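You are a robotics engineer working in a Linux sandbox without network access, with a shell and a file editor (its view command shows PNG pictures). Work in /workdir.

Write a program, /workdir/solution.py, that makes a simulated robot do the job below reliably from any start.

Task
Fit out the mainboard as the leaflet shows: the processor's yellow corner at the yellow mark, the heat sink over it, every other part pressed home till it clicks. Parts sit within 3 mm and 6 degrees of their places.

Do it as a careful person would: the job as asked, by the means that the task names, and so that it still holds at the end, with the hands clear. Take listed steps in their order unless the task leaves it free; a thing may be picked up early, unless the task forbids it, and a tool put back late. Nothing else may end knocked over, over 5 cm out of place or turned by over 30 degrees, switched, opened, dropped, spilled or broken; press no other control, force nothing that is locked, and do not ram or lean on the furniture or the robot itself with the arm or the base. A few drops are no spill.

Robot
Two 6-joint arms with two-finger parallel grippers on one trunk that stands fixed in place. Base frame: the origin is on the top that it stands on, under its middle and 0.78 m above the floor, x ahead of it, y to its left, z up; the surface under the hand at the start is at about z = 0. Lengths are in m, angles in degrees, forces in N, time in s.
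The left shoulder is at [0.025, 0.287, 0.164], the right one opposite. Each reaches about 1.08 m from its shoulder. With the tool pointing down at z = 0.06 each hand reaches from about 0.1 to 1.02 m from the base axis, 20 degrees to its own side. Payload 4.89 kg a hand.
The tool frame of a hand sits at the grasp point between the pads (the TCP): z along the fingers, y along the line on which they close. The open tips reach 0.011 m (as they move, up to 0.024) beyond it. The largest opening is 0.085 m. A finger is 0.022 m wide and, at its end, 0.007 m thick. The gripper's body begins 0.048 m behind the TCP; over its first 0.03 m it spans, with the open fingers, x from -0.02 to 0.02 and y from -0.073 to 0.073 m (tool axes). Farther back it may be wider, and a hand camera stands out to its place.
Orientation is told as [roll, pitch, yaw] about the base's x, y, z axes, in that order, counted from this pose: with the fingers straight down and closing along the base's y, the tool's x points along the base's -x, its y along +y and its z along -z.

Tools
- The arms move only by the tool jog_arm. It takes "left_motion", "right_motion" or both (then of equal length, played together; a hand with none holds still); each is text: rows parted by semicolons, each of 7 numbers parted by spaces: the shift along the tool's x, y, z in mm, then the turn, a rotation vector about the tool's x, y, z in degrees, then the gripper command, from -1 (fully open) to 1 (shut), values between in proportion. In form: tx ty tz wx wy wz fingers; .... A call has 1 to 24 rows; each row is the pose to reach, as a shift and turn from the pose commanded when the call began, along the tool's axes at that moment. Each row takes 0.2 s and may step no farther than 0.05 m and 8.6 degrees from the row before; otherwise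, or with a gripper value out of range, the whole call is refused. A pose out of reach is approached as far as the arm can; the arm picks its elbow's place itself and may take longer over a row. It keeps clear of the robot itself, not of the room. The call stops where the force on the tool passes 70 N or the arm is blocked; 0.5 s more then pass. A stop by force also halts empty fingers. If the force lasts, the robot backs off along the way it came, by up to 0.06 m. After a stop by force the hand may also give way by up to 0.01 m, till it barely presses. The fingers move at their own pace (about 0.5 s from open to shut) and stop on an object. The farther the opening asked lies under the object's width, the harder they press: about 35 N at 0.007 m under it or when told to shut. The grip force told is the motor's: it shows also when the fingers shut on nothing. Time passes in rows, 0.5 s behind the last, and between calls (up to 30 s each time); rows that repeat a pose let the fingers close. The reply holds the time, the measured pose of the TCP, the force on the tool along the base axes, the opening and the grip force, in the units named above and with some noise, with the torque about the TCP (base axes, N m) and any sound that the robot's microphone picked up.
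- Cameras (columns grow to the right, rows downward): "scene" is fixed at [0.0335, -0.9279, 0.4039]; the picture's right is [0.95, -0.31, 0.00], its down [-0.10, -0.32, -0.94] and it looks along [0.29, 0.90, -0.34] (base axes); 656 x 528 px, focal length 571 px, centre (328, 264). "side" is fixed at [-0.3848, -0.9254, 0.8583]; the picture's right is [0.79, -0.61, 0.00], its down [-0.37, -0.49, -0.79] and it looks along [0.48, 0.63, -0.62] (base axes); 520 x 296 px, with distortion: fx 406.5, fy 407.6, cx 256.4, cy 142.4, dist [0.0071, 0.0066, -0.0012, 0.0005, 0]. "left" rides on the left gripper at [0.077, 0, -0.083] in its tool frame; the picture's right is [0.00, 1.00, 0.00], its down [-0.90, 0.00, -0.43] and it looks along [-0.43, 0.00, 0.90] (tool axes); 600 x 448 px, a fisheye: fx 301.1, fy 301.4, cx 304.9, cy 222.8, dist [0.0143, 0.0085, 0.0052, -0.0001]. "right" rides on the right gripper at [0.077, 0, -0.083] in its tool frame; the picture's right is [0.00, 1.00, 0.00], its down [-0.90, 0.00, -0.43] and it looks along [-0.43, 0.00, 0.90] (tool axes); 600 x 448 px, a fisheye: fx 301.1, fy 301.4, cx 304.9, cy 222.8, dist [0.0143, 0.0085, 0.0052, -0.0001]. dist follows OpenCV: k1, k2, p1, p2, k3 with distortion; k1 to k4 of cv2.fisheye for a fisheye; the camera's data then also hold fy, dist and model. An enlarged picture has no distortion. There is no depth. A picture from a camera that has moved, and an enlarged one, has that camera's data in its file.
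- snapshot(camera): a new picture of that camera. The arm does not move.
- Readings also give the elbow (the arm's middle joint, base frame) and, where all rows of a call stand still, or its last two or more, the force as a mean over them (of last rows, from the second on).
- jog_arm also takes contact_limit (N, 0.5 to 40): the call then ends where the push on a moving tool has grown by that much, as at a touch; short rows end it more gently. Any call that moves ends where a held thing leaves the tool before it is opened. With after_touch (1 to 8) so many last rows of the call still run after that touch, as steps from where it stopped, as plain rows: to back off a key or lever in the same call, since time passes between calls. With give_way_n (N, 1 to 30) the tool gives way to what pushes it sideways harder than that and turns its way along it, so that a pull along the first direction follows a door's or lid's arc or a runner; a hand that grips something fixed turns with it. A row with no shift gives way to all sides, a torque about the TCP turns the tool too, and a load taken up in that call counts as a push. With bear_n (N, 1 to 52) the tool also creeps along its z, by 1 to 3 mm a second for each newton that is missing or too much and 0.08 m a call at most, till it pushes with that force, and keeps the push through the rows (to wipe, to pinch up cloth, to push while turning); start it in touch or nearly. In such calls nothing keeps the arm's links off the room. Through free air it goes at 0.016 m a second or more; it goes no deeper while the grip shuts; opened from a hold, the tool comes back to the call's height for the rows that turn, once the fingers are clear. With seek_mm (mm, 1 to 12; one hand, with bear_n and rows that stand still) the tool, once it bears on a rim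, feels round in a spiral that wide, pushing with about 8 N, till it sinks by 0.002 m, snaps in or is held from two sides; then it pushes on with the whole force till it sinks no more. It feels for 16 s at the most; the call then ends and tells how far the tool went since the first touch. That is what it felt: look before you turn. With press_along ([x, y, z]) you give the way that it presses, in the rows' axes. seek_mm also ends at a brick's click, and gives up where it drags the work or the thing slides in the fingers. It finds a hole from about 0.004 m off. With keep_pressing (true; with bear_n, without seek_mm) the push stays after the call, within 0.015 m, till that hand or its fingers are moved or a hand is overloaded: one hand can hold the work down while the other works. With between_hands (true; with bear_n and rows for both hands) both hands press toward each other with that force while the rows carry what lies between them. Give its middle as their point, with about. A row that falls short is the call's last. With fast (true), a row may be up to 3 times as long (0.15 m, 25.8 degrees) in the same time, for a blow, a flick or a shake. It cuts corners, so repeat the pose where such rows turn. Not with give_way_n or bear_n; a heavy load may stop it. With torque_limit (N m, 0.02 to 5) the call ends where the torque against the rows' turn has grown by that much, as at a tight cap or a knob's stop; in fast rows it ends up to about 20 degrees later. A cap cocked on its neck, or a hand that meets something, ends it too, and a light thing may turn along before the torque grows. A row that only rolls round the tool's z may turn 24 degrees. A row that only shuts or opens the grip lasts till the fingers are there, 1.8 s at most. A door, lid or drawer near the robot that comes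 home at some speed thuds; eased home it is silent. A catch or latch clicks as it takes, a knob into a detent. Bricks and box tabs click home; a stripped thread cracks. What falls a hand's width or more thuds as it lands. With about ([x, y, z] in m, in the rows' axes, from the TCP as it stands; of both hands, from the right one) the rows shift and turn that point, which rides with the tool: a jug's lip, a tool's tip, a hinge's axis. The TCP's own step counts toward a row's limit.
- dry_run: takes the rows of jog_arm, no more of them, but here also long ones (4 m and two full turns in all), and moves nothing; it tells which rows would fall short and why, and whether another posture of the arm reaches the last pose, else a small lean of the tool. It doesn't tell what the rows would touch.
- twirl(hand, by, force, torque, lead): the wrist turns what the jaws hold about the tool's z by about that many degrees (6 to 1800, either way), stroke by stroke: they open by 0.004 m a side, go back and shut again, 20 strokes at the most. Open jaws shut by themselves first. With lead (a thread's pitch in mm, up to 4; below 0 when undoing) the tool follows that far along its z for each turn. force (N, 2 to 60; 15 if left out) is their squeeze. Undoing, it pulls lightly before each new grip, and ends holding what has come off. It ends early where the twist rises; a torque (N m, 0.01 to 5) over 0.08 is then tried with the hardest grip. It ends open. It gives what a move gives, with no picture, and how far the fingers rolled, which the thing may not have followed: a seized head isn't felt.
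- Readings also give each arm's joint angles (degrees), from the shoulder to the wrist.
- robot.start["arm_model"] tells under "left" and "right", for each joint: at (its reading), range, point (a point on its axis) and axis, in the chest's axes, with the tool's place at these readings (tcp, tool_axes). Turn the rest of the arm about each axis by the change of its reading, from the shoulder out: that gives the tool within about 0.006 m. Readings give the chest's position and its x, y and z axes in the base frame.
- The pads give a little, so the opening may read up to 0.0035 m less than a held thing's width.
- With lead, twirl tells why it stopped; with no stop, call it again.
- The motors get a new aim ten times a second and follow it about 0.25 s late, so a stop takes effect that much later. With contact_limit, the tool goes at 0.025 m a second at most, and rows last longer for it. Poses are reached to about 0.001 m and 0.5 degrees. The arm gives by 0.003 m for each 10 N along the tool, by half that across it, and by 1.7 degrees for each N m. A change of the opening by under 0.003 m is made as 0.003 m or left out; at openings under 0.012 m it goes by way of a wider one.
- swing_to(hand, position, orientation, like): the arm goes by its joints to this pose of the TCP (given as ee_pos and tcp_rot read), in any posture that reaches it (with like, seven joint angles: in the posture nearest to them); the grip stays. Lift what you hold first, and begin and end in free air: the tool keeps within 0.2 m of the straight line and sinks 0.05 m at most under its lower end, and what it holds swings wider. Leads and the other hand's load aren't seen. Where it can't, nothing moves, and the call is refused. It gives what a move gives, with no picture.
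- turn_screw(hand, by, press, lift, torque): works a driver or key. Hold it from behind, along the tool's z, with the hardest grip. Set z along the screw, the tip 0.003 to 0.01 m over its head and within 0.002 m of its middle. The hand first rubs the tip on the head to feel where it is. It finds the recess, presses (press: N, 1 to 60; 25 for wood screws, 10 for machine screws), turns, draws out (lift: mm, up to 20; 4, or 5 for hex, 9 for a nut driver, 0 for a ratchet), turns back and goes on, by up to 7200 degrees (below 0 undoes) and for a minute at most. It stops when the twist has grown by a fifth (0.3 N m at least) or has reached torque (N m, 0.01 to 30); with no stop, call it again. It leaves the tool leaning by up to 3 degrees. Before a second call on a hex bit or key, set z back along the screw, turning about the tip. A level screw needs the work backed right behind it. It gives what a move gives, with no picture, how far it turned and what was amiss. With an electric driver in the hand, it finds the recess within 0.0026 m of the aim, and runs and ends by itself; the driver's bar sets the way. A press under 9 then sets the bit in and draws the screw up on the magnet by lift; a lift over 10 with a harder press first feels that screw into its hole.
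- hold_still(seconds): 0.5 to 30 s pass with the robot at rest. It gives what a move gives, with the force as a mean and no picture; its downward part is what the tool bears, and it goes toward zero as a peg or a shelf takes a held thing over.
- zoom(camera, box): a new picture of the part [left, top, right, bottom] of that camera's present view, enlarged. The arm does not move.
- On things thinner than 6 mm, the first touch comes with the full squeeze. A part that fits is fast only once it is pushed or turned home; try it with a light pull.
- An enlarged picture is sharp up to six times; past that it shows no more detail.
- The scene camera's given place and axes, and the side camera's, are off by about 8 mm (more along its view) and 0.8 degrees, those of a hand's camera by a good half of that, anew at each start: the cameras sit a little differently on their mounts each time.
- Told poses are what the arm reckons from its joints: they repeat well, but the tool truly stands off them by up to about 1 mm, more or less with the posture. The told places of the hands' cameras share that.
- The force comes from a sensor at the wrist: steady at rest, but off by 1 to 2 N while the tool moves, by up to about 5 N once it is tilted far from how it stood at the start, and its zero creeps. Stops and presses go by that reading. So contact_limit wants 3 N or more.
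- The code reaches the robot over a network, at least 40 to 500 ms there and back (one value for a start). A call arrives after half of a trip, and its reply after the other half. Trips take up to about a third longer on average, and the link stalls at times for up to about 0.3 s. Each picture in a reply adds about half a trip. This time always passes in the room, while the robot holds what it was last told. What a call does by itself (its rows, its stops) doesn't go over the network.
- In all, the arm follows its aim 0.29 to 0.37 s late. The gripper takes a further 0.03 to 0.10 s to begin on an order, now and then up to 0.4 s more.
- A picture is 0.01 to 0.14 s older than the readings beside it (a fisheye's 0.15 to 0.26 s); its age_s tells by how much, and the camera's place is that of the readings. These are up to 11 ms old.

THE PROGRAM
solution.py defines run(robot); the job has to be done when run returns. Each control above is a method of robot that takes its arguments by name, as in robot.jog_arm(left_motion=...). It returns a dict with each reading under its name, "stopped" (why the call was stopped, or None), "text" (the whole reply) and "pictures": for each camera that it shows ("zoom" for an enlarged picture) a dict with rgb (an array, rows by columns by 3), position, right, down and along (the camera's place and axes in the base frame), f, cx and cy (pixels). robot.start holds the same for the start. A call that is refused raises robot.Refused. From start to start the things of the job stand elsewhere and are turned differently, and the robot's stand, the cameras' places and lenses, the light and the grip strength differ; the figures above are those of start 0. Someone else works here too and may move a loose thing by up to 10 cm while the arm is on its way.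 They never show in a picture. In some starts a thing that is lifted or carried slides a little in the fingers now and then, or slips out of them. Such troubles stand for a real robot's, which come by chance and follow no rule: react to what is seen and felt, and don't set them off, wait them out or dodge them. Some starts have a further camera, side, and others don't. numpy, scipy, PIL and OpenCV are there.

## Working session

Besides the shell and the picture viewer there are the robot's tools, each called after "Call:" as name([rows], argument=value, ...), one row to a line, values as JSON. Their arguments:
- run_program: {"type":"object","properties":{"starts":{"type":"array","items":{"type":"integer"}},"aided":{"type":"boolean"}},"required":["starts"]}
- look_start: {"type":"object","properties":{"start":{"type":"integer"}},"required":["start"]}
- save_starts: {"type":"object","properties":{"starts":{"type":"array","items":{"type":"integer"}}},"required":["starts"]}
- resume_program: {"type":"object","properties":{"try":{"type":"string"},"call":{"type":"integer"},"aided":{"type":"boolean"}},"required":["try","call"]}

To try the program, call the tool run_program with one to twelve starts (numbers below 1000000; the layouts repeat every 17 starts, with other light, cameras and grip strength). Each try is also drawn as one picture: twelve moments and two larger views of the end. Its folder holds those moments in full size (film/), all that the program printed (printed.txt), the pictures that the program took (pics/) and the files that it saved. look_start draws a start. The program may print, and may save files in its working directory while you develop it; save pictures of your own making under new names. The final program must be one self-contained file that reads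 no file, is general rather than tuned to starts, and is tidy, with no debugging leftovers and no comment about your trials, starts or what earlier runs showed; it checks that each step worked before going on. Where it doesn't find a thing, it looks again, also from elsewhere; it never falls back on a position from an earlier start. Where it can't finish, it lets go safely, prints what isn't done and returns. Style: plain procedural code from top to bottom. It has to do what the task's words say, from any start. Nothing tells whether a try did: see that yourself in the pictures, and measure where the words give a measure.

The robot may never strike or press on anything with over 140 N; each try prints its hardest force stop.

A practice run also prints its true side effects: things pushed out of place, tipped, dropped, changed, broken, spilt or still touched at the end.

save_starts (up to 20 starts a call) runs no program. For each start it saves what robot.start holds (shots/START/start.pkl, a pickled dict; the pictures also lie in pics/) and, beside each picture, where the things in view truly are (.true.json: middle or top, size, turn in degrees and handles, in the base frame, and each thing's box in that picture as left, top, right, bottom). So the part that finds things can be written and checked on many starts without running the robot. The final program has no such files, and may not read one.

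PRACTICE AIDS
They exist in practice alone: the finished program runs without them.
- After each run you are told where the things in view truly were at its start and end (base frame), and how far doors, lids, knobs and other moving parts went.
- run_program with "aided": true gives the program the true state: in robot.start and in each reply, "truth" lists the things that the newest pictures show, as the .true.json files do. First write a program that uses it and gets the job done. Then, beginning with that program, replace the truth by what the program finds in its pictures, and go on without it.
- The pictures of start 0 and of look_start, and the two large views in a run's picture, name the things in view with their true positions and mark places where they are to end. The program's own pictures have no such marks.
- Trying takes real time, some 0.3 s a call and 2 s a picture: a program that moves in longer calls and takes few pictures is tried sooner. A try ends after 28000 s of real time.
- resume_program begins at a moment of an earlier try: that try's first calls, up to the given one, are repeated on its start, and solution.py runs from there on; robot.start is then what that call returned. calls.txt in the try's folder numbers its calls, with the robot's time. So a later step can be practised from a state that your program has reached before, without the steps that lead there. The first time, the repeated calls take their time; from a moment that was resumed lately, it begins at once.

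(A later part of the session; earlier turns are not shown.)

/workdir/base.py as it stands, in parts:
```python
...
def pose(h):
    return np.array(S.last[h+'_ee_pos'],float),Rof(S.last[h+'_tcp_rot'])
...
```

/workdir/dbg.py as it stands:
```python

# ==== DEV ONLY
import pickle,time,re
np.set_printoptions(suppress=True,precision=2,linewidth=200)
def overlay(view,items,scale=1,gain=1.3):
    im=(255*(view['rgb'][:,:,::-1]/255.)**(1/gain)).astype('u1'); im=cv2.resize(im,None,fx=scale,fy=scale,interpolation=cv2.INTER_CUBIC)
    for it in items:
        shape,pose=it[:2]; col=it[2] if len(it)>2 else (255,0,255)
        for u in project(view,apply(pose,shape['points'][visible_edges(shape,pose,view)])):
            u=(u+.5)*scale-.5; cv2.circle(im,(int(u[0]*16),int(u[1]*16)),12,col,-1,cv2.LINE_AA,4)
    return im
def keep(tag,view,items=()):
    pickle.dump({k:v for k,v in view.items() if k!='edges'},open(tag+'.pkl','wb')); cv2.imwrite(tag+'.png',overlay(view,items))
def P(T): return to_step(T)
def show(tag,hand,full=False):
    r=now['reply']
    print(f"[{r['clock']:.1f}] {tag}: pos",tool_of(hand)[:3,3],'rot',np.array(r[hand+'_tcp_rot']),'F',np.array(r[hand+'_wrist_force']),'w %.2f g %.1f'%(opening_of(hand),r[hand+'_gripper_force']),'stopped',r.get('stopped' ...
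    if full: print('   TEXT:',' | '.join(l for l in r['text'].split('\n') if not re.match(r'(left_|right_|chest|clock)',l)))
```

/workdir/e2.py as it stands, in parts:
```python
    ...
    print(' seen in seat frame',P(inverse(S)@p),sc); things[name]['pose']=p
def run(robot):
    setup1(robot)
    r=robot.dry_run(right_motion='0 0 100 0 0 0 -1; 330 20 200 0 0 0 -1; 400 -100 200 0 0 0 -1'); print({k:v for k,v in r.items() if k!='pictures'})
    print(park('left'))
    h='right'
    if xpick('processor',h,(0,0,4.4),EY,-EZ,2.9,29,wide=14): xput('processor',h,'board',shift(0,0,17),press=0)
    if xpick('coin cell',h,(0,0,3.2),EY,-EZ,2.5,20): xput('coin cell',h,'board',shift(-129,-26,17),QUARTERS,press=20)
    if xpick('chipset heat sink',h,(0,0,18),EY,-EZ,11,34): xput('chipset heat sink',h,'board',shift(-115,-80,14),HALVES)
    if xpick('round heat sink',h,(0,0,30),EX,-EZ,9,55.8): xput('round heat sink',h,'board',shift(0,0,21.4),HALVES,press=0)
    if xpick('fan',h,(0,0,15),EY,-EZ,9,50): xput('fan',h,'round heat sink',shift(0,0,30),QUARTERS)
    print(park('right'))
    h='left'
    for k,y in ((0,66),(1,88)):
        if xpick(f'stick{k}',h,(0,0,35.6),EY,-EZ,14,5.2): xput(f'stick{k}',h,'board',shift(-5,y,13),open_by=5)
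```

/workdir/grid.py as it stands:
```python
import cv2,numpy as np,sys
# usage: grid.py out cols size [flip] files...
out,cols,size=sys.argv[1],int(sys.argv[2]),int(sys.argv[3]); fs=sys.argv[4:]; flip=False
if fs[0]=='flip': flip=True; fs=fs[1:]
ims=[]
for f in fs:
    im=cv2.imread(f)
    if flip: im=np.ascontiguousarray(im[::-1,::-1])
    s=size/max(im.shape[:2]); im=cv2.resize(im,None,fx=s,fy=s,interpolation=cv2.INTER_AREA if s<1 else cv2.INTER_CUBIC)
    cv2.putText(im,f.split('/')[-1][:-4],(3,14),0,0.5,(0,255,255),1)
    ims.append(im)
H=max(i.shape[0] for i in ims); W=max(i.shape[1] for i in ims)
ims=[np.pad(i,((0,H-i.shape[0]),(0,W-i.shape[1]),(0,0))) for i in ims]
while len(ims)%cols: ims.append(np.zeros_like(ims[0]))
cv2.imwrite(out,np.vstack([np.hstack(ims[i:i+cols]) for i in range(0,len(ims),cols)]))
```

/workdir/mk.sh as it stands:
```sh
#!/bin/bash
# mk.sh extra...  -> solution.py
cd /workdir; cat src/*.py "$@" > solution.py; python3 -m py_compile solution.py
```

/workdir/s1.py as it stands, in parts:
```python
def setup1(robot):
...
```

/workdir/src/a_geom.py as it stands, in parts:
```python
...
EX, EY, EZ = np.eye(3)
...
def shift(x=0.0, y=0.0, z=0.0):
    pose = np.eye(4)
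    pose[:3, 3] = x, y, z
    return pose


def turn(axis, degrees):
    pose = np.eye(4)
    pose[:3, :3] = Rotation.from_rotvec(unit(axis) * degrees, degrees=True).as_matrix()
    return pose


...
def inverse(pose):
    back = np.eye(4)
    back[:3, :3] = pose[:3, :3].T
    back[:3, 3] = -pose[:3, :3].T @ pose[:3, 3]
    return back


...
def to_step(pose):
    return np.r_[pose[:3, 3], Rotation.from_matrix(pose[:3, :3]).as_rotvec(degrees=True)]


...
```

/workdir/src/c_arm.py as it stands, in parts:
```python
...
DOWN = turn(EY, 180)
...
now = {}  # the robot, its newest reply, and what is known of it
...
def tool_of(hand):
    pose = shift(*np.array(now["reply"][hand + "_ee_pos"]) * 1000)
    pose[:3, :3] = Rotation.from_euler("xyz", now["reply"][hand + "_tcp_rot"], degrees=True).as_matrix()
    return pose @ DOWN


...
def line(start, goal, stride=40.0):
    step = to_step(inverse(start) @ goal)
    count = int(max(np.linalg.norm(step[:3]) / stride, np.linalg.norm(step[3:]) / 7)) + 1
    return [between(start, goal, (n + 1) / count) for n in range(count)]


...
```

```bash
cd /workdir; sed -e "s/[a-z]* joints allow a turn about the tool's z of: [^|]*|//; s/| stops so far.*N//; s/stops so far: [0-9]*\(, the hardest at [0-9]* N\)\?//" runs/008_start1/printed.txt | grep -v "TEXT: *$" | cut -c1-900 | head -150
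```

```text
{'stopped': None, 'text': "right hand would fall short: row 3 (row 3: the arm would meet the robot's body; short by 0.041 m and 0.0 degrees; no clear posture reaches the last pose from here; it does with the tool turned by [-15.0, 0.0, 0.0] degrees about the base axes)", 'right hand would fall short': "row 3 (row 3: the arm would meet the robot's body; short by 0.041 m and 0.0 degrees; no clear posture reaches the last pose from here; it does with the tool turned by [-15.0, 0.0, 0.0] degrees about the base axes)"}
True
processor travel None
 refit [ 0.03 -0.26 -0.31  0.01  0.08  0.05] 0.6996794721190669
 miss [0.38 0.37 0.15 0.01 0.02 0.15]
[9.6]  down: pos [ 279.4 -221.1   39.7] rot [ 0.   0.1 -0.4] F [-0.1  0.1  0.4] w 42.90 g 0.1 stopped None
   TEXT: right joints allow a turn about the tool's z of: [160.0, -190.0]
 miss [ 0.37  0.46 -0.15  0.01  0.02  0.15]
[10.6]  shut: pos [ 279.2 -221.6   40.5] rot [ 0.   0.1 -0.4] F [-0.1  0.3  0. ] w 28.70 g 36.0 stopped stopped in row 1 (right hand): the force on the tool passed its limit at 70 N (the readings are from after the stop); the commanded pose is now the measured one
   TEXT:   | stopped in row 1 (right hand): the force on the tool passed its limit at 70 N (the readings are from after the stop); the commanded pose is now the measured one
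[12.1]  lift: pos [ 278.7 -221.5   70.7] rot [ 0.1  0.1 -0.4] F [ 0.1 -0.1 -0.2] w 28.70 g 35.8 stopped None
processor carry None
[14.5]  hover: pos [394.7   0.   63.9] rot [-0.2  0.   0.1] F [-0.5  0.3 -0.7] w 28.70 g 35.3 stopped None
 inhand [-0.67  0.5  -0.32  0.32  2.04 -0.25] 0.6014438656952884
 fixture [395.13   0.78  -0.83   0.05   0.01  -0.19] 0.656711426789718
   part in seat frame [-0.57 -0.3  12.91  0.18  0.11  0.1 ]
   part in seat frame [ 0.88  0.45 10.91  0.08  0.01  0.09]
[18.9]  touch: pos [393.8   0.1  43.6] rot [-0.2 -1.9  0. ] F [-0.1 -0.5  1.5] w 28.70 g 36.0 stopped stopped in row 4 (right hand): the force on the tool changed by as much as was asked; the commanded pose now lies on the row's line, as far along as the tool got
   TEXT:   | stopped in row 4 (right hand): the force on the tool changed by as much as was asked; the commanded pose now lies on the row's line, as far along as the tool got
   part in seat frame [-0.57 -0.26  1.31  0.08  0.11  0.09]
[20.1]  open: pos [393.7   0.1  43.5] rot [-0.2 -1.9 -0.5] F [-0.3 -0.2  0.5] w 34.80 g 0.1 stopped None
[21.6]  away: pos [392.6   0.4  88.6] rot [-0.1 -2.  -0.5] F [0.2 0.  0.1] w 34.80 g 0.0 stopped None
 seen in seat frame [-0.52  0.25  0.36  0.15  0.54 -0.08] 0.8081689732541947
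coin cell travel None
 refit [-0.18 -0.07 -0.14  0.    0.    0.09] 0.6997682953536317
 miss [-0.08  0.17 -0.38  0.4   0.1  -0.11]
[27.1]  down: pos [ 279.8 -279.3   39.4] rot [ 0.1 -0.2  0.2] F [ 0.  -0.3  0.9] w 29.60 g 0.0 stopped None
 miss [ 0.02  0.27  0.02 -0.1  -0.2  -0.11]
[28.5]  shut: pos [ 279.8 -279.3   39.3] rot [ 0.1 -0.2  0.2] F [-0.1 -0.2  0.9] w 20.00 g 35.4 stopped None
[29.9]  lift: pos [ 279.4 -279.3   69. ] rot [ 0.1 -0.2  0.2] F [ 0.5  0.  -0.7] w 20.00 g 35.6 stopped None
coin cell carry None
[32.3]  hover: pos [266.5 -27.   63.3] rot [0.3 0.  0.1] F [-0.2 -0.4  0.1] w 20.00 g 35.9 stopped None
 inhand [0.08 0.24 0.64 0.16 0.48 0.  ] 0.7251052814447885
 fixture [394.85   0.05  -0.1    0.02  -0.    -0.33] 0.644030385959579
   part in seat frame [ 0.9   0.17 12.51 -0.16 -0.02  0.32]
   part in seat frame [-0.69 -0.34 11.21 -0.16 -0.02 -0.18]
[36.7]  touch: pos [265.6 -25.1  44. ] rot [-0.3 -0.7 -0.4] F [ 0.4 -0.5  1.3] w 20.00 g 36.0 stopped stopped in row 5 (right hand): the force on the tool changed by as much as was asked; the commanded pose now lies on the row's line, as far along as the tool got
   TEXT:   | stopped in row 5 (right hand): the force on the tool changed by as much as was asked; the commanded pose now lies on the row's line, as far along as the tool got
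   part in seat frame [ 0.2   0.22  3.31 -0.26 -0.02 -0.18]
[38.3]  press: pos [265.7 -25.   43.8] rot [-0.2 -0.7 -0.4] F [-2.5 -3.6 20.1] w 20.00 g 35.6 stopped None
   part in seat frame [ 0.3   0.37  3.11 -0.16 -0.02 -0.18]
[39.9]  open: pos [265.7 -25.   43.9] rot [-0.3 -0.6 -0.4] F [0.5 0.1 0.8] w 25.50 g 0.2 stopped None
[41.4]  away: pos [265.3 -25.3  82.4] rot [-0.2 -0.7 -0.4] F [-0.4  0.1  0. ] w 25.50 g 0.0 stopped None
 seen in seat frame [-0.18 -0.11  2.39  0.25 -0.6  -0.11] 0.7257605595984522
NO GRASP chipset heat sink
round heat sink travel None
 refit [ 0.12  0.52 -0.78 -0.01 -0.32 -0.33] 0.6609089673629807
 miss [ 0.08  0.04 -0.34  0.02 -0.29  0.26]
[48.0]  down: pos [ 479.6 -249.2   39.9] rot [  0.3  -0.3 -84.1] F [-0.1  0.   1. ] w 65.50 g 0.1 stopped None
 miss [ 0.31 -0.21 -0.04  0.02 -0.29 -0.24]
[49.8]  shut: pos [ 479.5 -249.2   40.1] rot [  0.5   0.  -84.1] F [-1.7 -0.3  0.5] w 56.00 g 35.6 stopped None
[51.2]  lift: pos [ 479.7 -249.6   69.9] rot [  0.4  -0.1 -84.1] F [-0.4  0.2 -2.1] w 56.00 g 36.2 stopped None
round heat sink carry None
[53.9]  hover: pos [395.1   0.5  84.7] rot [  0.1   0.3 -89.5] F [-0.1  0.  -1.7] w 56.00 g 35.2 stopped None
 inhand [-0.7   0.11  0.22 -0.41  0.3   0.02] 0.48155535905935604
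 fixture [394.77   0.61  -0.5   -0.03  -0.01  -0.26] 0.6762165856742118
   part in seat frame [ 0.47 -0.74 11.84 -0.38 -0.11  0.04]
   part in seat frame [-0.25  1.05 11.25  0.32  0.19  0.05]
[58.6]  touch: pos [395.1   0.2  61.8] rot [  0.6   0.1 -90.5] F [-0.1  0.3 -1.7] w 56.00 g 36.0 stopped stopped in row 5 (right hand): the force on the tool changed by as much as was asked; the commanded pose now lies on the row's line, as far along as the tool got
   TEXT:   | stopped in row 5 (right hand): the force on the tool changed by as much as was asked; the commanded pose now lies on the row's line, as far along as the tool got
   part in seat frame [ 0.07 -0.56  0.24 -0.28 -0.11 -0.46]
[59.8]  open: pos [395.2   0.2  62. ] rot [  0.6   0.1 -90.5] F [ 0.1 -0.3  0.4] w 62.30 g 0.0 stopped None
[61.2]  away: pos [394.8  -0.2 106.8] rot [  0.6   0.1 -90.5] F [-1.2  0.   0.1] w 62.30 g 0.1 stopped None
 seen in seat frame [ 0.02 -0.44 -0.01 -0.22 -0.18 -0.46] 0.5998187994308045
fan travel None
 refit [ 0.25 -0.86 -0.64 -0.01  0.01 -0.06] 0.7824361985039298
 miss [ 0.05 -0.19 -0.59 -0.09 -0.09 -0.26]
[67.6]  down: pos [ 553.4 -404.7   25.1] rot [ 0.1 -0.1 -9.3] F [-0.6 -0.1  0.5] w 59.20 g 0.1 stopped None
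 miss [ 0.54  0.34  1.01 -0.09 -0.09  0.24]
[69.6]  shut: pos [ 553.4 -404.6   25.5] rot [ 0.  -0.1 -9.3] F [-0.2  0.6  0.5] w 49.90 g 35.8 stopped None
[71.0]  lift: pos [ 553.6 -404.6   55.4] rot [ 0.  -0.1 -9.3] F [-0.2 -0.2 -0.2] w 49.90 g 35.5 stopped None
fan carry None
[78.3]  hover: pos [394.6   0.7  99.1] rot [  0.1  -0.1 179.2] F [-0.3 -0.2  0.4] w 49.90 g 35.5 stopped None
 inhand [-1.02  0.1   0.27 -0.19  0.12 -0.23] 0.42643256269371005
 fixture [394.69   0.52  20.93  -0.25  -0.15  -0.71] 0.6202230010104466
   part in seat frame [ 0.56 -0.62 12.49 -0.25 -0.21 -0.09]
   part in seat frame [-0.63 -0.05 10.6  -0.05  0.18  0.31]
[82.7]  touch: pos [396.4   0.5  78.3] rot [  0.    0.2 179.3] F [0.  0.  1.3] w 49.90 g 35.6 stopped stopped in row 4 (right hand): the force on the tool changed by as much as was asked; the commanded pose now lies on the row's line, as far along as the tool got
   TEXT:   | stopped in row 4 (right hand): the force on the tool changed by as much as was asked; the commanded pose now lies on the row's line, as far along as the tool got
   part in seat frame [ 0.34 -0.04  1.49  0.05 -0.01  0.01]
[84.3]  press: pos [396.3   0.3  77.1] rot [  0.    0.2 179.3] F [-5.9 -5.1 27.6] w 49.90 g 36.8 stopped None
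   TEXT:  heard: snap 
   part in seat frame [ 0.24 -0.24  0.29  0.05 -0.01  0.01]
[86.3]  open: pos [396.2   0.3  77.1] rot [  0.    0.2 179.3] F [0.6 0.  0. ] w 56.00 g 0.0 stopped None
[87.9]  away: pos [396.4   0.8 111.2] rot [  0.    0.3 179.3] F [-0.2  0.2  0.2] w 56.00 g 0.1 stopped None
 seen in seat frame [-0.15  0.76 -0.27  0.02  0.36 -0.17] 0.7983281853153668
True
stick0 travel None
 refit [-0.33  0.01  0.11  0.05  0.02  0.18] 0.8333751229308635
 miss [ 0.34  1.   -0.39 -0.05  0.18 -0.02]
[102.5]  down: pos [326.9 202.7  53.9] rot [ 0.1  0.2 -3.8] F [ 0.8 -0.4 -0.1] w 15.10 g 0.0 stopped None
 miss [-0.06 -0.39 -0.29 -0.05  0.18 -0.02]
[103.7]  shut: pos [327.1 202.7  53.5] rot [ 0.1  0.2 -3.9] F [ 0.2 -0.2  0.2] w 5.20 g 33.5 stopped None
[105.1]  lift: pos [326.8 202.7  84.1] rot [ 0.1  0.2 -3.8] F [-0.3 -0.2 -0.5] w 5.20 g 33.4 stopped None
stick0 carry None
[107.4]  hover: pos [390.   65.6  80.4] rot [-0.1 -0.1  0. ] F [ 0.5 -0.8 -0.5] w 5.20 g 33.4 stopped None
 inhand [-1.19  0.01  0.53 -0.09  0.81  0.55] 0.5837327047521574
 fixture [395.31   0.14  -0.15   0.01  -0.     0.27] 0.7832487488667946
   part in seat frame [-0.33  0.48 12.36 -0.06  0.03 -0.04]
   part in seat frame [-0.04 -0.82 10.86 -0.06  0.03 -0.04]
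[111.3]  touch: pos [390.2  65.9  67. ] rot [ 0.2 -0.3 -0.4] F [-2.6  0.2  0.4] w 5.20 g 33.4 stopped stopped in row 3 (left hand): the force on the tool changed by as much as was asked; the commanded pose now lies on the row's line, as far along as the tool got
   TEXT:   | stopped in row 3 (left hand): the force on the tool changed by as much as was asked; the commanded pose now lies on the row's line, as far along as the tool got
   part in seat frame [-0.87 -0.04  9.26  0.05  0.33 -0.04]
[112.9]  press: pos [390.6  65.8  59.2] rot [ 0.2 -0.3 -0.3] F [-5.4  3.8 19.9] w 5.20 g 33.2 stopped None
   TEXT:  heard: snap 
   part in seat frame [-0.47 -0.14  1.46  0.04  0.33  0.06]
[114.5]  open: pos [390.5  65.8  59.2] rot [ 0.2 -0.3 -0.3] F [0.3 0.2 0.5] w 9.90 g 0.0 stopped None
[116.1]  away: pos [390.5  65.7  97.1] rot [ 0.2 -0.3 -0.3] F [ 0.2 -0.1 -1.3] w 9.90 g 0.0 stopped None
 seen in seat frame [-0.46 -0.24  2.25  0.04  0.51 -0.18] 0.8479329581629865
stick1 travel None
 refit [-0.46  0.73  0.06  0.11  0.01  0.15] 0.8163633538430897
 miss [-0.37  1.15 -0.34 -0.19  0.09  0.15]
[121.2]  down: pos [328.1 229.9  54. ] rot [ 0.3  0.  -3.5] F [ 1.1 -0.2 -0.3] w 14.80 g 0.1 stopped None
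 miss [ 0.5  -0.84 -0.45 -0.19 -0.01 -0.35]
[122.4]  shut: pos [328.1 229.8  54. ] rot [ 0.2  0.  -3.7] F [ 0.8 -1.1  0.2] w 5.20 g 33.8 stopped None
[123.8]  lift: pos [328. 230.  84.] rot [ 0.3  0.1 -3.5] F [ 0.2 -0.7 -1.2] w 5.20 g 33.1 stopped None
stick1 carry None
[126.2]  hover: pos [388.8  87.4  81. ] rot [-0.1  0.   0.5] F [ 0.6  0.  -0.5] w 5.20 g 33.4 stopped None
 inhand [-0.97 -0.11  0.52 -0.22  0.71  0.1 ] 0.5825784231087626
 fixture [395.08   0.2   -0.19   0.    -0.     0.22] 0.7697521717102966
   part in seat frame [-0.55  0.79 11.96 -0.21  0.02 -0.37]
   part in seat frame [ 0.8   0.48 10.97  0.29 -0.18  0.23]
[130.0]  touch: pos [389.3  87.5  67.7] rot [ 0.7 -0.5  0.4] F [-2.9  0.9 -0.6] w 5.20 g 33.9 stopped stopped in row 3 (left hand): the force on the tool changed by as much as was asked; the commanded pose now lies on the row's line, as far along as the tool got
   TEXT:   | stopped in row 3 (left hand): the force on the tool changed by as much as was asked; the commanded pose now lies on the row's line, as far along as the tool got
   part in seat frame [-0.52 -0.23  9.47  0.39  0.22  0.13]
[131.6]  press: pos [389.5  87.6  60.1] rot [ 0.5 -0.4  0.3] F [-8.   1.8 20.1] w 5.20 g 32.9 stopped None
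   TEXT:  heard: snap 
   part in seat frame [-0.4  -0.29  1.86  0.19  0.32  0.03]
[134.1]  open: pos [389.5  87.6  60.2] rot [ 0.5 -0.3  0.3] F [0.3 0.2 0.2] w 9.90 g 0.0 stopped None
[135.6]  away: pos [389.8  87.7  97.9] rot [ 0.3 -0.8  0.3] F [ 0.2  0.  -1.1] w 9.90 g 0.0 stopped None
 seen in seat frame [-0.1  -0.23  2.06  0.26  0.66  0.44] 0.7792496518508962
```

```bash
cd /workdir; python3 - <<'EOF'
s=open('e2.py').read()
s=s[:s.index('def run(robot)')]
open('x_common.py','w').write(s)
EOF
cat > e3.py <<'EOF'
def run(robot):
    setup1(robot)
    h='right'
    C=tool_of(h)
    def raw(goal,stride=40,rep=0,**kw):
        nonlocal C
        poses=line(C,goal,stride)+[goal]*rep
        rows="; ".join(" ".join(f"{n:.3f}" for n in [*to_step(inverse(C)@p),-1]) for p in poses)
        now['reply']=robot.jog_arm(right_motion=rows,**kw); C=goal
    def e(tag): 
        m=tool_of(h); print(f"{now['reply']['clock']:.1f}",tag,(m[:3,3]-C[:3,3]),P(inverse(C)@m)[3:])
    def hold(t): now['reply']=robot.hold_still(seconds=t)
    rng=np.random.default_rng(0)
    for k in range(5):
        raw(shift(350+rng.uniform(-60,60),-200+rng.uniform(-60,60),150+rng.uniform(-20,20))@turn(EZ,rng.uniform(-30,30))@DOWN); e('big')
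        hold(.5); e('  hold'); hold(2); e('  hold2'); raw(C); e('  zero')
        raw(shift(z=-10)@C); e('  down10'); raw(shift(z=-10)@C,3); e('  down10 slow'); raw(shift(z=-10)@C,3,contact_limit=5); e('  down10 cl')
        raw(shift(x=.4)@C); e('  x+.4'); raw(shift(x=.4)@C); e('  x+.4'); raw(shift(x=-.4)@C); e('  x-.4'); raw(shift(y=-.2)@C); e('  y-.2')
    for k in range(14):
        raw(shift(x=.2)@C); e('x+.2')
    for k in range(14):
        raw(shift(z=-1)@C); e('z-1')
EOF
./mk.sh dbg.py s1.py x_common.py e3.py
```

```text
(no output)
```

Call:
run_program(starts=[1])

```text
start 1: the program ran to its end; ended at 102 s after 83 calls; force stops 0; side effects: none; picture: runs/009_start1/film.png
truly, at the start (base frame, m): processor middle [0.28, -0.222, 0.017], turned -90.0 degrees; round heat sink middle [0.48, -0.25, 0.018], turned -84.0 degrees; chipset heat sink middle [0.149, -0.237, 0.009], turned 21.0 degrees; regulator heat sink middle [0.378, -0.187, 0.014], turned -28.0 degrees; regulator heat sink middle [0.361, -0.356, 0.015], turned -135.0 degrees; coin cell middle [0.28, -0.28, 0.017], turned -90.0 degrees; beeper middle [0.214, -0.201, 0.007], turned 176.0 degrees; red memory stick middle [0.333, 0.284, 0.026], turned -94.0 degrees; red memory stick middle [0.331, 0.257, 0.026], turned -94.0 degrees; red memory stick middle [0.329, 0.23, 0.026], turned -94.0 degrees; red memory stick middle [0.327, 0.203, 0.026], turned -94.0 degrees; push pin middle [0.53, -0.039, 0.007], turned 118.0 degrees; push pin middle [0.531, 0.076, 0.007], turned -17.0 degrees; push pin middle [0.197, -0.07, 0.007], turned -100.0 degrees; push pin middle [0.374, -0.466, 0.007], turned 137.0 degrees; processor fan middle [0.554, -0.406, 0.008], turned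 171.0 degrees
truly, at the end (base frame, m): processor middle [0.28, -0.222, 0.017], turned -90.0 degrees; round heat sink middle [0.48, -0.25, 0.018], turned -84.0 degrees; chipset heat sink middle [0.149, -0.237, 0.009], turned 21.0 degrees; regulator heat sink middle [0.378, -0.187, 0.014], turned -28.0 degrees; regulator heat sink middle [0.361, -0.356, 0.015], turned -135.0 degrees; coin cell middle [0.28, -0.28, 0.017], turned -90.0 degrees; beeper middle [0.214, -0.201, 0.007], turned 176.0 degrees; red memory stick middle [0.333, 0.284, 0.026], turned -94.0 degrees; red memory stick middle [0.331, 0.257, 0.026], turned -94.0 degrees; red memory stick middle [0.329, 0.23, 0.026], turned -94.0 degrees; red memory stick middle [0.327, 0.203, 0.026], turned -94.0 degrees; push pin middle [0.53, -0.039, 0.007], turned 118.0 degrees; push pin middle [0.531, 0.076, 0.007], turned -17.0 degrees; push pin middle [0.197, -0.07, 0.007], turned -100.0 degrees; push pin middle [0.374, -0.466, 0.007], turned 137.0 degrees; processor fan middle [0.554, -0.406, 0.008], turned 171.0 degrees
   -0.06]
48.0   hold [-0.29  0.47 -0.39] [ 0.   -0.1   0.14]
50.7   hold2 [-0.29  0.47 -0.39] [ 0.   -0.1   0.14]
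51.7   zero [-0.29  0.47 -0.39] [ 0.   -0.1   0.14]
52.7   down10 [-0.09  0.37  0.31] [ 0.   -0.1   0.14]
54.3   down10 slow [-0.29  0.27 -0.19] [ 0.   -0.1   0.14]
55.9   down10 cl [-0.09  0.47  0.21] [ 0.   -0.1   0.14]
56.9   x+.4 [-0.39  0.47  0.31] [ 0.   -0.1   0.14]
57.9   x+.4 [ 0.21 -0.03  0.21] [ 0.   -0.1   0.14]
58.9   x-.4 [-0.29  0.57  0.11] [ 0.   -0.1   0.04]
59.9   y-.2 [-0.19  0.77  0.11] [ 0.   -0.1   0.14]
61.2 big [-0.18  0.42  0.11] [-0.1   0.   -0.14]
62.4   hold [-0.08  0.52  0.21] [-0.1  -0.1  -0.04]
65.1   hold2 [-0.08  0.52  0.21] [-0.1  -0.1  -0.04]
66.1   zero [-0.08  0.52  0.21] [-0.1  -0.1  -0.04]
67.1   down10 [ 0.22  0.62 -0.09] [-0.1  -0.1  -0.04]
68.7   down10 slow [0.22 0.82 0.11] [-0.1  -0.1  -0.04]
70.3   down10 cl [0.02 0.92 0.01] [-0.1  -0.1  -0.04]
71.2   x+.4 [ 0.32  0.32 -0.09] [-0.1  -0.1  -0.04]
72.2   x+.4 [-0.28  0.52 -0.09] [-0.1  -0.1  -0.04]
73.2   x-.4 [ 0.12  0.52 -0.09] [-0.1  -0.1  -0.04]
74.2   y-.2 [ 0.12  0.72 -0.09] [-0.1  -0.1  -0.04]
75.2 x+.2 [-0.08  0.72 -0.09] [-0.1  -0.1  -0.04]
76.2 x+.2 [-0.28  0.72 -0.09] [-0.1  -0.1  -0.04]
77.2 x+.2 [-0.48  0.72 -0.09] [-0.1  -0.1  -0.04]
78.2 x+.2 [ 0.02  0.32 -0.19] [-0.1  -0.1   0.06]
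79.2 x+.2 [-0.18  0.32 -0.09] [-0.1  -0.1  -0.04]
80.2 x+.2 [-0.38  0.32 -0.09] [-0.1  -0.1  -0.04]
81.1 x+.2 [-0.58  0.32 -0.09] [-0.1  -0.1  -0.04]
82.1 x+.2 [0.32 0.02 0.01] [-0.1  -0.1   0.06]
83.1 x+.2 [0.12 0.02 0.01] [-0.1  -0.1  -0.04]
84.1 x+.2 [-0.08  0.02  0.01] [-0.1  -0.1  -0.04]
85.1 x+.2 [-0.28  0.02  0.01] [-0.1  -0.1  -0.04]
86.1 x+.2 [-0.48  0.02  0.01] [-0.1  -0.1  -0.04]
87.1 x+.2 [ 0.32  0.12 -0.39] [-0.1  -0.1  -0.04]
88.1 x+.2 [ 0.02  0.02 -0.39] [-0.1  -0.1  -0.04]
89.1 z-1 [ 0.02  0.22 -0.09] [-0.1  -0.1  -0.04]
90.1 z-1 [-0.08  0.42 -0.49] [-0.1  -0.1  -0.04]
91.1 z-1 [ 0.12  0.52 -0.39] [-0.1  -0.1  -0.04]
92.1 z-1 [-0.18  0.22 -0.49] [-0.1  -0.1  -0.04]
93.1 z-1 [ 0.02  0.12 -0.39] [-0.1  -0.1  -0.04]
94.1 z-1 [ 0.02  0.32 -0.39] [-0.1  -0.1  -0.04]
95.1 z-1 [0.02 0.32 0.61] [-0.1  -0.1  -0.04]
96.1 z-1 [-0.08  0.32 -0.29] [-0.1  -0.1  -0.04]
97.1 z-1 [ 0.02  0.32 -0.49] [-0.1  -0.1  -0.04]
98.0 z-1 [ 0.22  0.42 -0.49] [-0.1  -0.1  -0.04]
99.3 z-1 [ 0.12  0.52 -0.39] [-0.1  -0.1  -0.04]
100.3 z-1 [0.12 0.52 0.61] [-0.1  -0.1  -0.04]
101.3 z-1 [-0.08  0.42 -0.49] [-0.1  -0.1  -0.04]
102.2 z-1 [-0.08  0.42 -0.39] [-0.1  -0.1  -0.04]
```

```bash
cd /workdir; cat runs/009_start1/printed.txt
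```

```text
2.0 big [-0.14  0.33 -0.14] [-0.3   0.   -0.01]
3.1   hold [-0.04  0.53 -0.24] [-0.1   0.1  -0.11]
5.8   hold2 [-0.04  0.53 -0.24] [-0.1   0.1  -0.11]
6.8   zero [-0.04  0.53 -0.24] [-0.1   0.1  -0.11]
7.8   down10 [-0.24  0.33 -0.14] [-0.1   0.1  -0.11]
9.3   down10 slow [-0.24  0.53 -0.14] [-0.1   0.1  -0.11]
10.9   down10 cl [-0.24  0.43 -0.44] [-0.1   0.1  -0.11]
11.9   x+.4 [ 0.16 -0.27 -0.14] [-0.1   0.1  -0.11]
12.9   x+.4 [-0.34 -0.27 -0.24] [-0.1   0.1  -0.11]
14.1   x-.4 [ 0.06 -0.27 -0.24] [-0.1   0.1  -0.11]
15.1   y-.2 [ 0.06 -0.07 -0.24] [-0.1   0.1  -0.11]
17.3 big [-0.09  0.67 -0.37] [0.   0.   0.27]
18.4   hold [-0.19  0.47 -0.37] [0.   0.   0.37]
21.1   hold2 [-0.19  0.47 -0.37] [0.   0.   0.37]
22.1   zero [-0.19  0.47 -0.37] [0.   0.   0.37]
23.1   down10 [-0.19  0.47  0.33] [0.   0.   0.37]
24.8   down10 slow [0.11 0.77 0.13] [0.   0.   0.37]
26.4   down10 cl [0.01 0.67 0.13] [0.   0.   0.37]
27.3   x+.4 [-0.39  0.67  0.13] [0.   0.   0.37]
28.3   x+.4 [0.21 0.17 0.23] [0.   0.   0.37]
29.3   x-.4 [-0.19  0.37 -0.07] [0.   0.   0.37]
30.3   y-.2 [-0.19  0.57  0.03] [0.   0.   0.37]
32.5 big [0.37 0.39 0.37] [-0.2   0.   -0.04]
33.6   hold [0.47 0.39 0.17] [-0.2   0.   -0.14]
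36.3   hold2 [0.47 0.39 0.17] [-0.2   0.   -0.14]
37.3   zero [0.47 0.39 0.17] [-0.2   0.   -0.14]
38.3   down10 [-0.23  1.29 -0.43] [-0.2   0.   -0.14]
39.9   down10 slow [-0.23  0.89 -0.13] [-0.2   0.   -0.14]
41.4   down10 cl [-0.13  0.99 -0.23] [-0.2   0.   -0.14]
42.5   x+.4 [ 0.57  0.49 -0.23] [-0.2   0.   -0.14]
43.4   x+.4 [ 0.07  0.49 -0.23] [-0.2   0.   -0.14]
44.5   x-.4 [ 0.47  0.49 -0.23] [-0.2   0.   -0.14]
45.5   y-.2 [ 0.47  0.69 -0.23] [-0.2   0.   -0.14]
46.9 big [-0.29  0.37 -0.49] [-0.2   0.   -0.06]
48.0   hold [-0.29  0.47 -0.39] [ 0.   -0.1   0.14]
50.7   hold2 [-0.29  0.47 -0.39] [ 0.   -0.1   0.14]
51.7   zero [-0.29  0.47 -0.39] [ 0.   -0.1   0.14]
52.7   down10 [-0.09  0.37  0.31] [ 0.   -0.1   0.14]
54.3   down10 slow [-0.29  0.27 -0.19] [ 0.   -0.1   0.14]
55.9   down10 cl [-0.09  0.47  0.21] [ 0.   -0.1   0.14]
56.9   x+.4 [-0.39  0.47  0.31] [ 0.   -0.1   0.14]
57.9   x+.4 [ 0.21 -0.03  0.21] [ 0.   -0.1   0.14]
58.9   x-.4 [-0.29  0.57  0.11] [ 0.   -0.1   0.04]
59.9   y-.2 [-0.19  0.77  0.11] [ 0.   -0.1   0.14]
61.2 big [-0.18  0.42  0.11] [-0.1   0.   -0.14]
62.4   hold [-0.08  0.52  0.21] [-0.1  -0.1  -0.04]
65.1   hold2 [-0.08  0.52  0.21] [-0.1  -0.1  -0.04]
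66.1   zero [-0.08  0.52  0.21] [-0.1  -0.1  -0.04]
67.1   down10 [ 0.22  0.62 -0.09] [-0.1  -0.1  -0.04]
68.7   down10 slow [0.22 0.82 0.11] [-0.1  -0.1  -0.04]
70.3   down10 cl [0.02 0.92 0.01] [-0.1  -0.1  -0.04]
71.2   x+.4 [ 0.32  0.32 -0.09] [-0.1  -0.1  -0.04]
72.2   x+.4 [-0.28  0.52 -0.09] [-0.1  -0.1  -0.04]
73.2   x-.4 [ 0.12  0.52 -0.09] [-0.1  -0.1  -0.04]
74.2   y-.2 [ 0.12  0.72 -0.09] [-0.1  -0.1  -0.04]
75.2 x+.2 [-0.08  0.72 -0.09] [-0.1  -0.1  -0.04]
76.2 x+.2 [-0.28  0.72 -0.09] [-0.1  -0.1  -0.04]
77.2 x+.2 [-0.48  0.72 -0.09] [-0.1  -0.1  -0.04]
78.2 x+.2 [ 0.02  0.32 -0.19] [-0.1  -0.1   0.06]
79.2 x+.2 [-0.18  0.32 -0.09] [-0.1  -0.1  -0.04]
80.2 x+.2 [-0.38  0.32 -0.09] [-0.1  -0.1  -0.04]
81.1 x+.2 [-0.58  0.32 -0.09] [-0.1  -0.1  -0.04]
82.1 x+.2 [0.32 0.02 0.01] [-0.1  -0.1   0.06]
83.1 x+.2 [0.12 0.02 0.01] [-0.1  -0.1  -0.04]
84.1 x+.2 [-0.08  0.02  0.01] [-0.1  -0.1  -0.04]
85.1 x+.2 [-0.28  0.02  0.01] [-0.1  -0.1  -0.04]
86.1 x+.2 [-0.48  0.02  0.01] [-0.1  -0.1  -0.04]
87.1 x+.2 [ 0.32  0.12 -0.39] [-0.1  -0.1  -0.04]
88.1 x+.2 [ 0.02  0.02 -0.39] [-0.1  -0.1  -0.04]
89.1 z-1 [ 0.02  0.22 -0.09] [-0.1  -0.1  -0.04]
90.1 z-1 [-0.08  0.42 -0.49] [-0.1  -0.1  -0.04]
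91.1 z-1 [ 0.12  0.52 -0.39] [-0.1  -0.1  -0.04]
92.1 z-1 [-0.18  0.22 -0.49] [-0.1  -0.1  -0.04]
93.1 z-1 [ 0.02  0.12 -0.39] [-0.1  -0.1  -0.04]
94.1 z-1 [ 0.02  0.32 -0.39] [-0.1  -0.1  -0.04]
95.1 z-1 [0.02 0.32 0.61] [-0.1  -0.1  -0.04]
96.1 z-1 [-0.08  0.32 -0.29] [-0.1  -0.1  -0.04]
97.1 z-1 [ 0.02  0.32 -0.49] [-0.1  -0.1  -0.04]
98.0 z-1 [ 0.22  0.42 -0.49] [-0.1  -0.1  -0.04]
99.3 z-1 [ 0.12  0.52 -0.39] [-0.1  -0.1  -0.04]
100.3 z-1 [0.12 0.52 0.61] [-0.1  -0.1  -0.04]
101.3 z-1 [-0.08  0.42 -0.49] [-0.1  -0.1  -0.04]
102.2 z-1 [-0.08  0.42 -0.39] [-0.1  -0.1  -0.04]
```

```bash
cd /workdir
python3 grid.py v/t.png 3 500 runs/008_start1/{processor_hand,processor_seat,stick1_hand,stick1_seat,coin_cell_end,round_heat_sink_hand}.png; python3 grid.py v/t2.png 4 450 runs/006_start1/{blue0,blue2,blue3,yel0,yel1,yel2,yel3}.png runs/007_start1/cpu1.png
```

```text
(no output)
```

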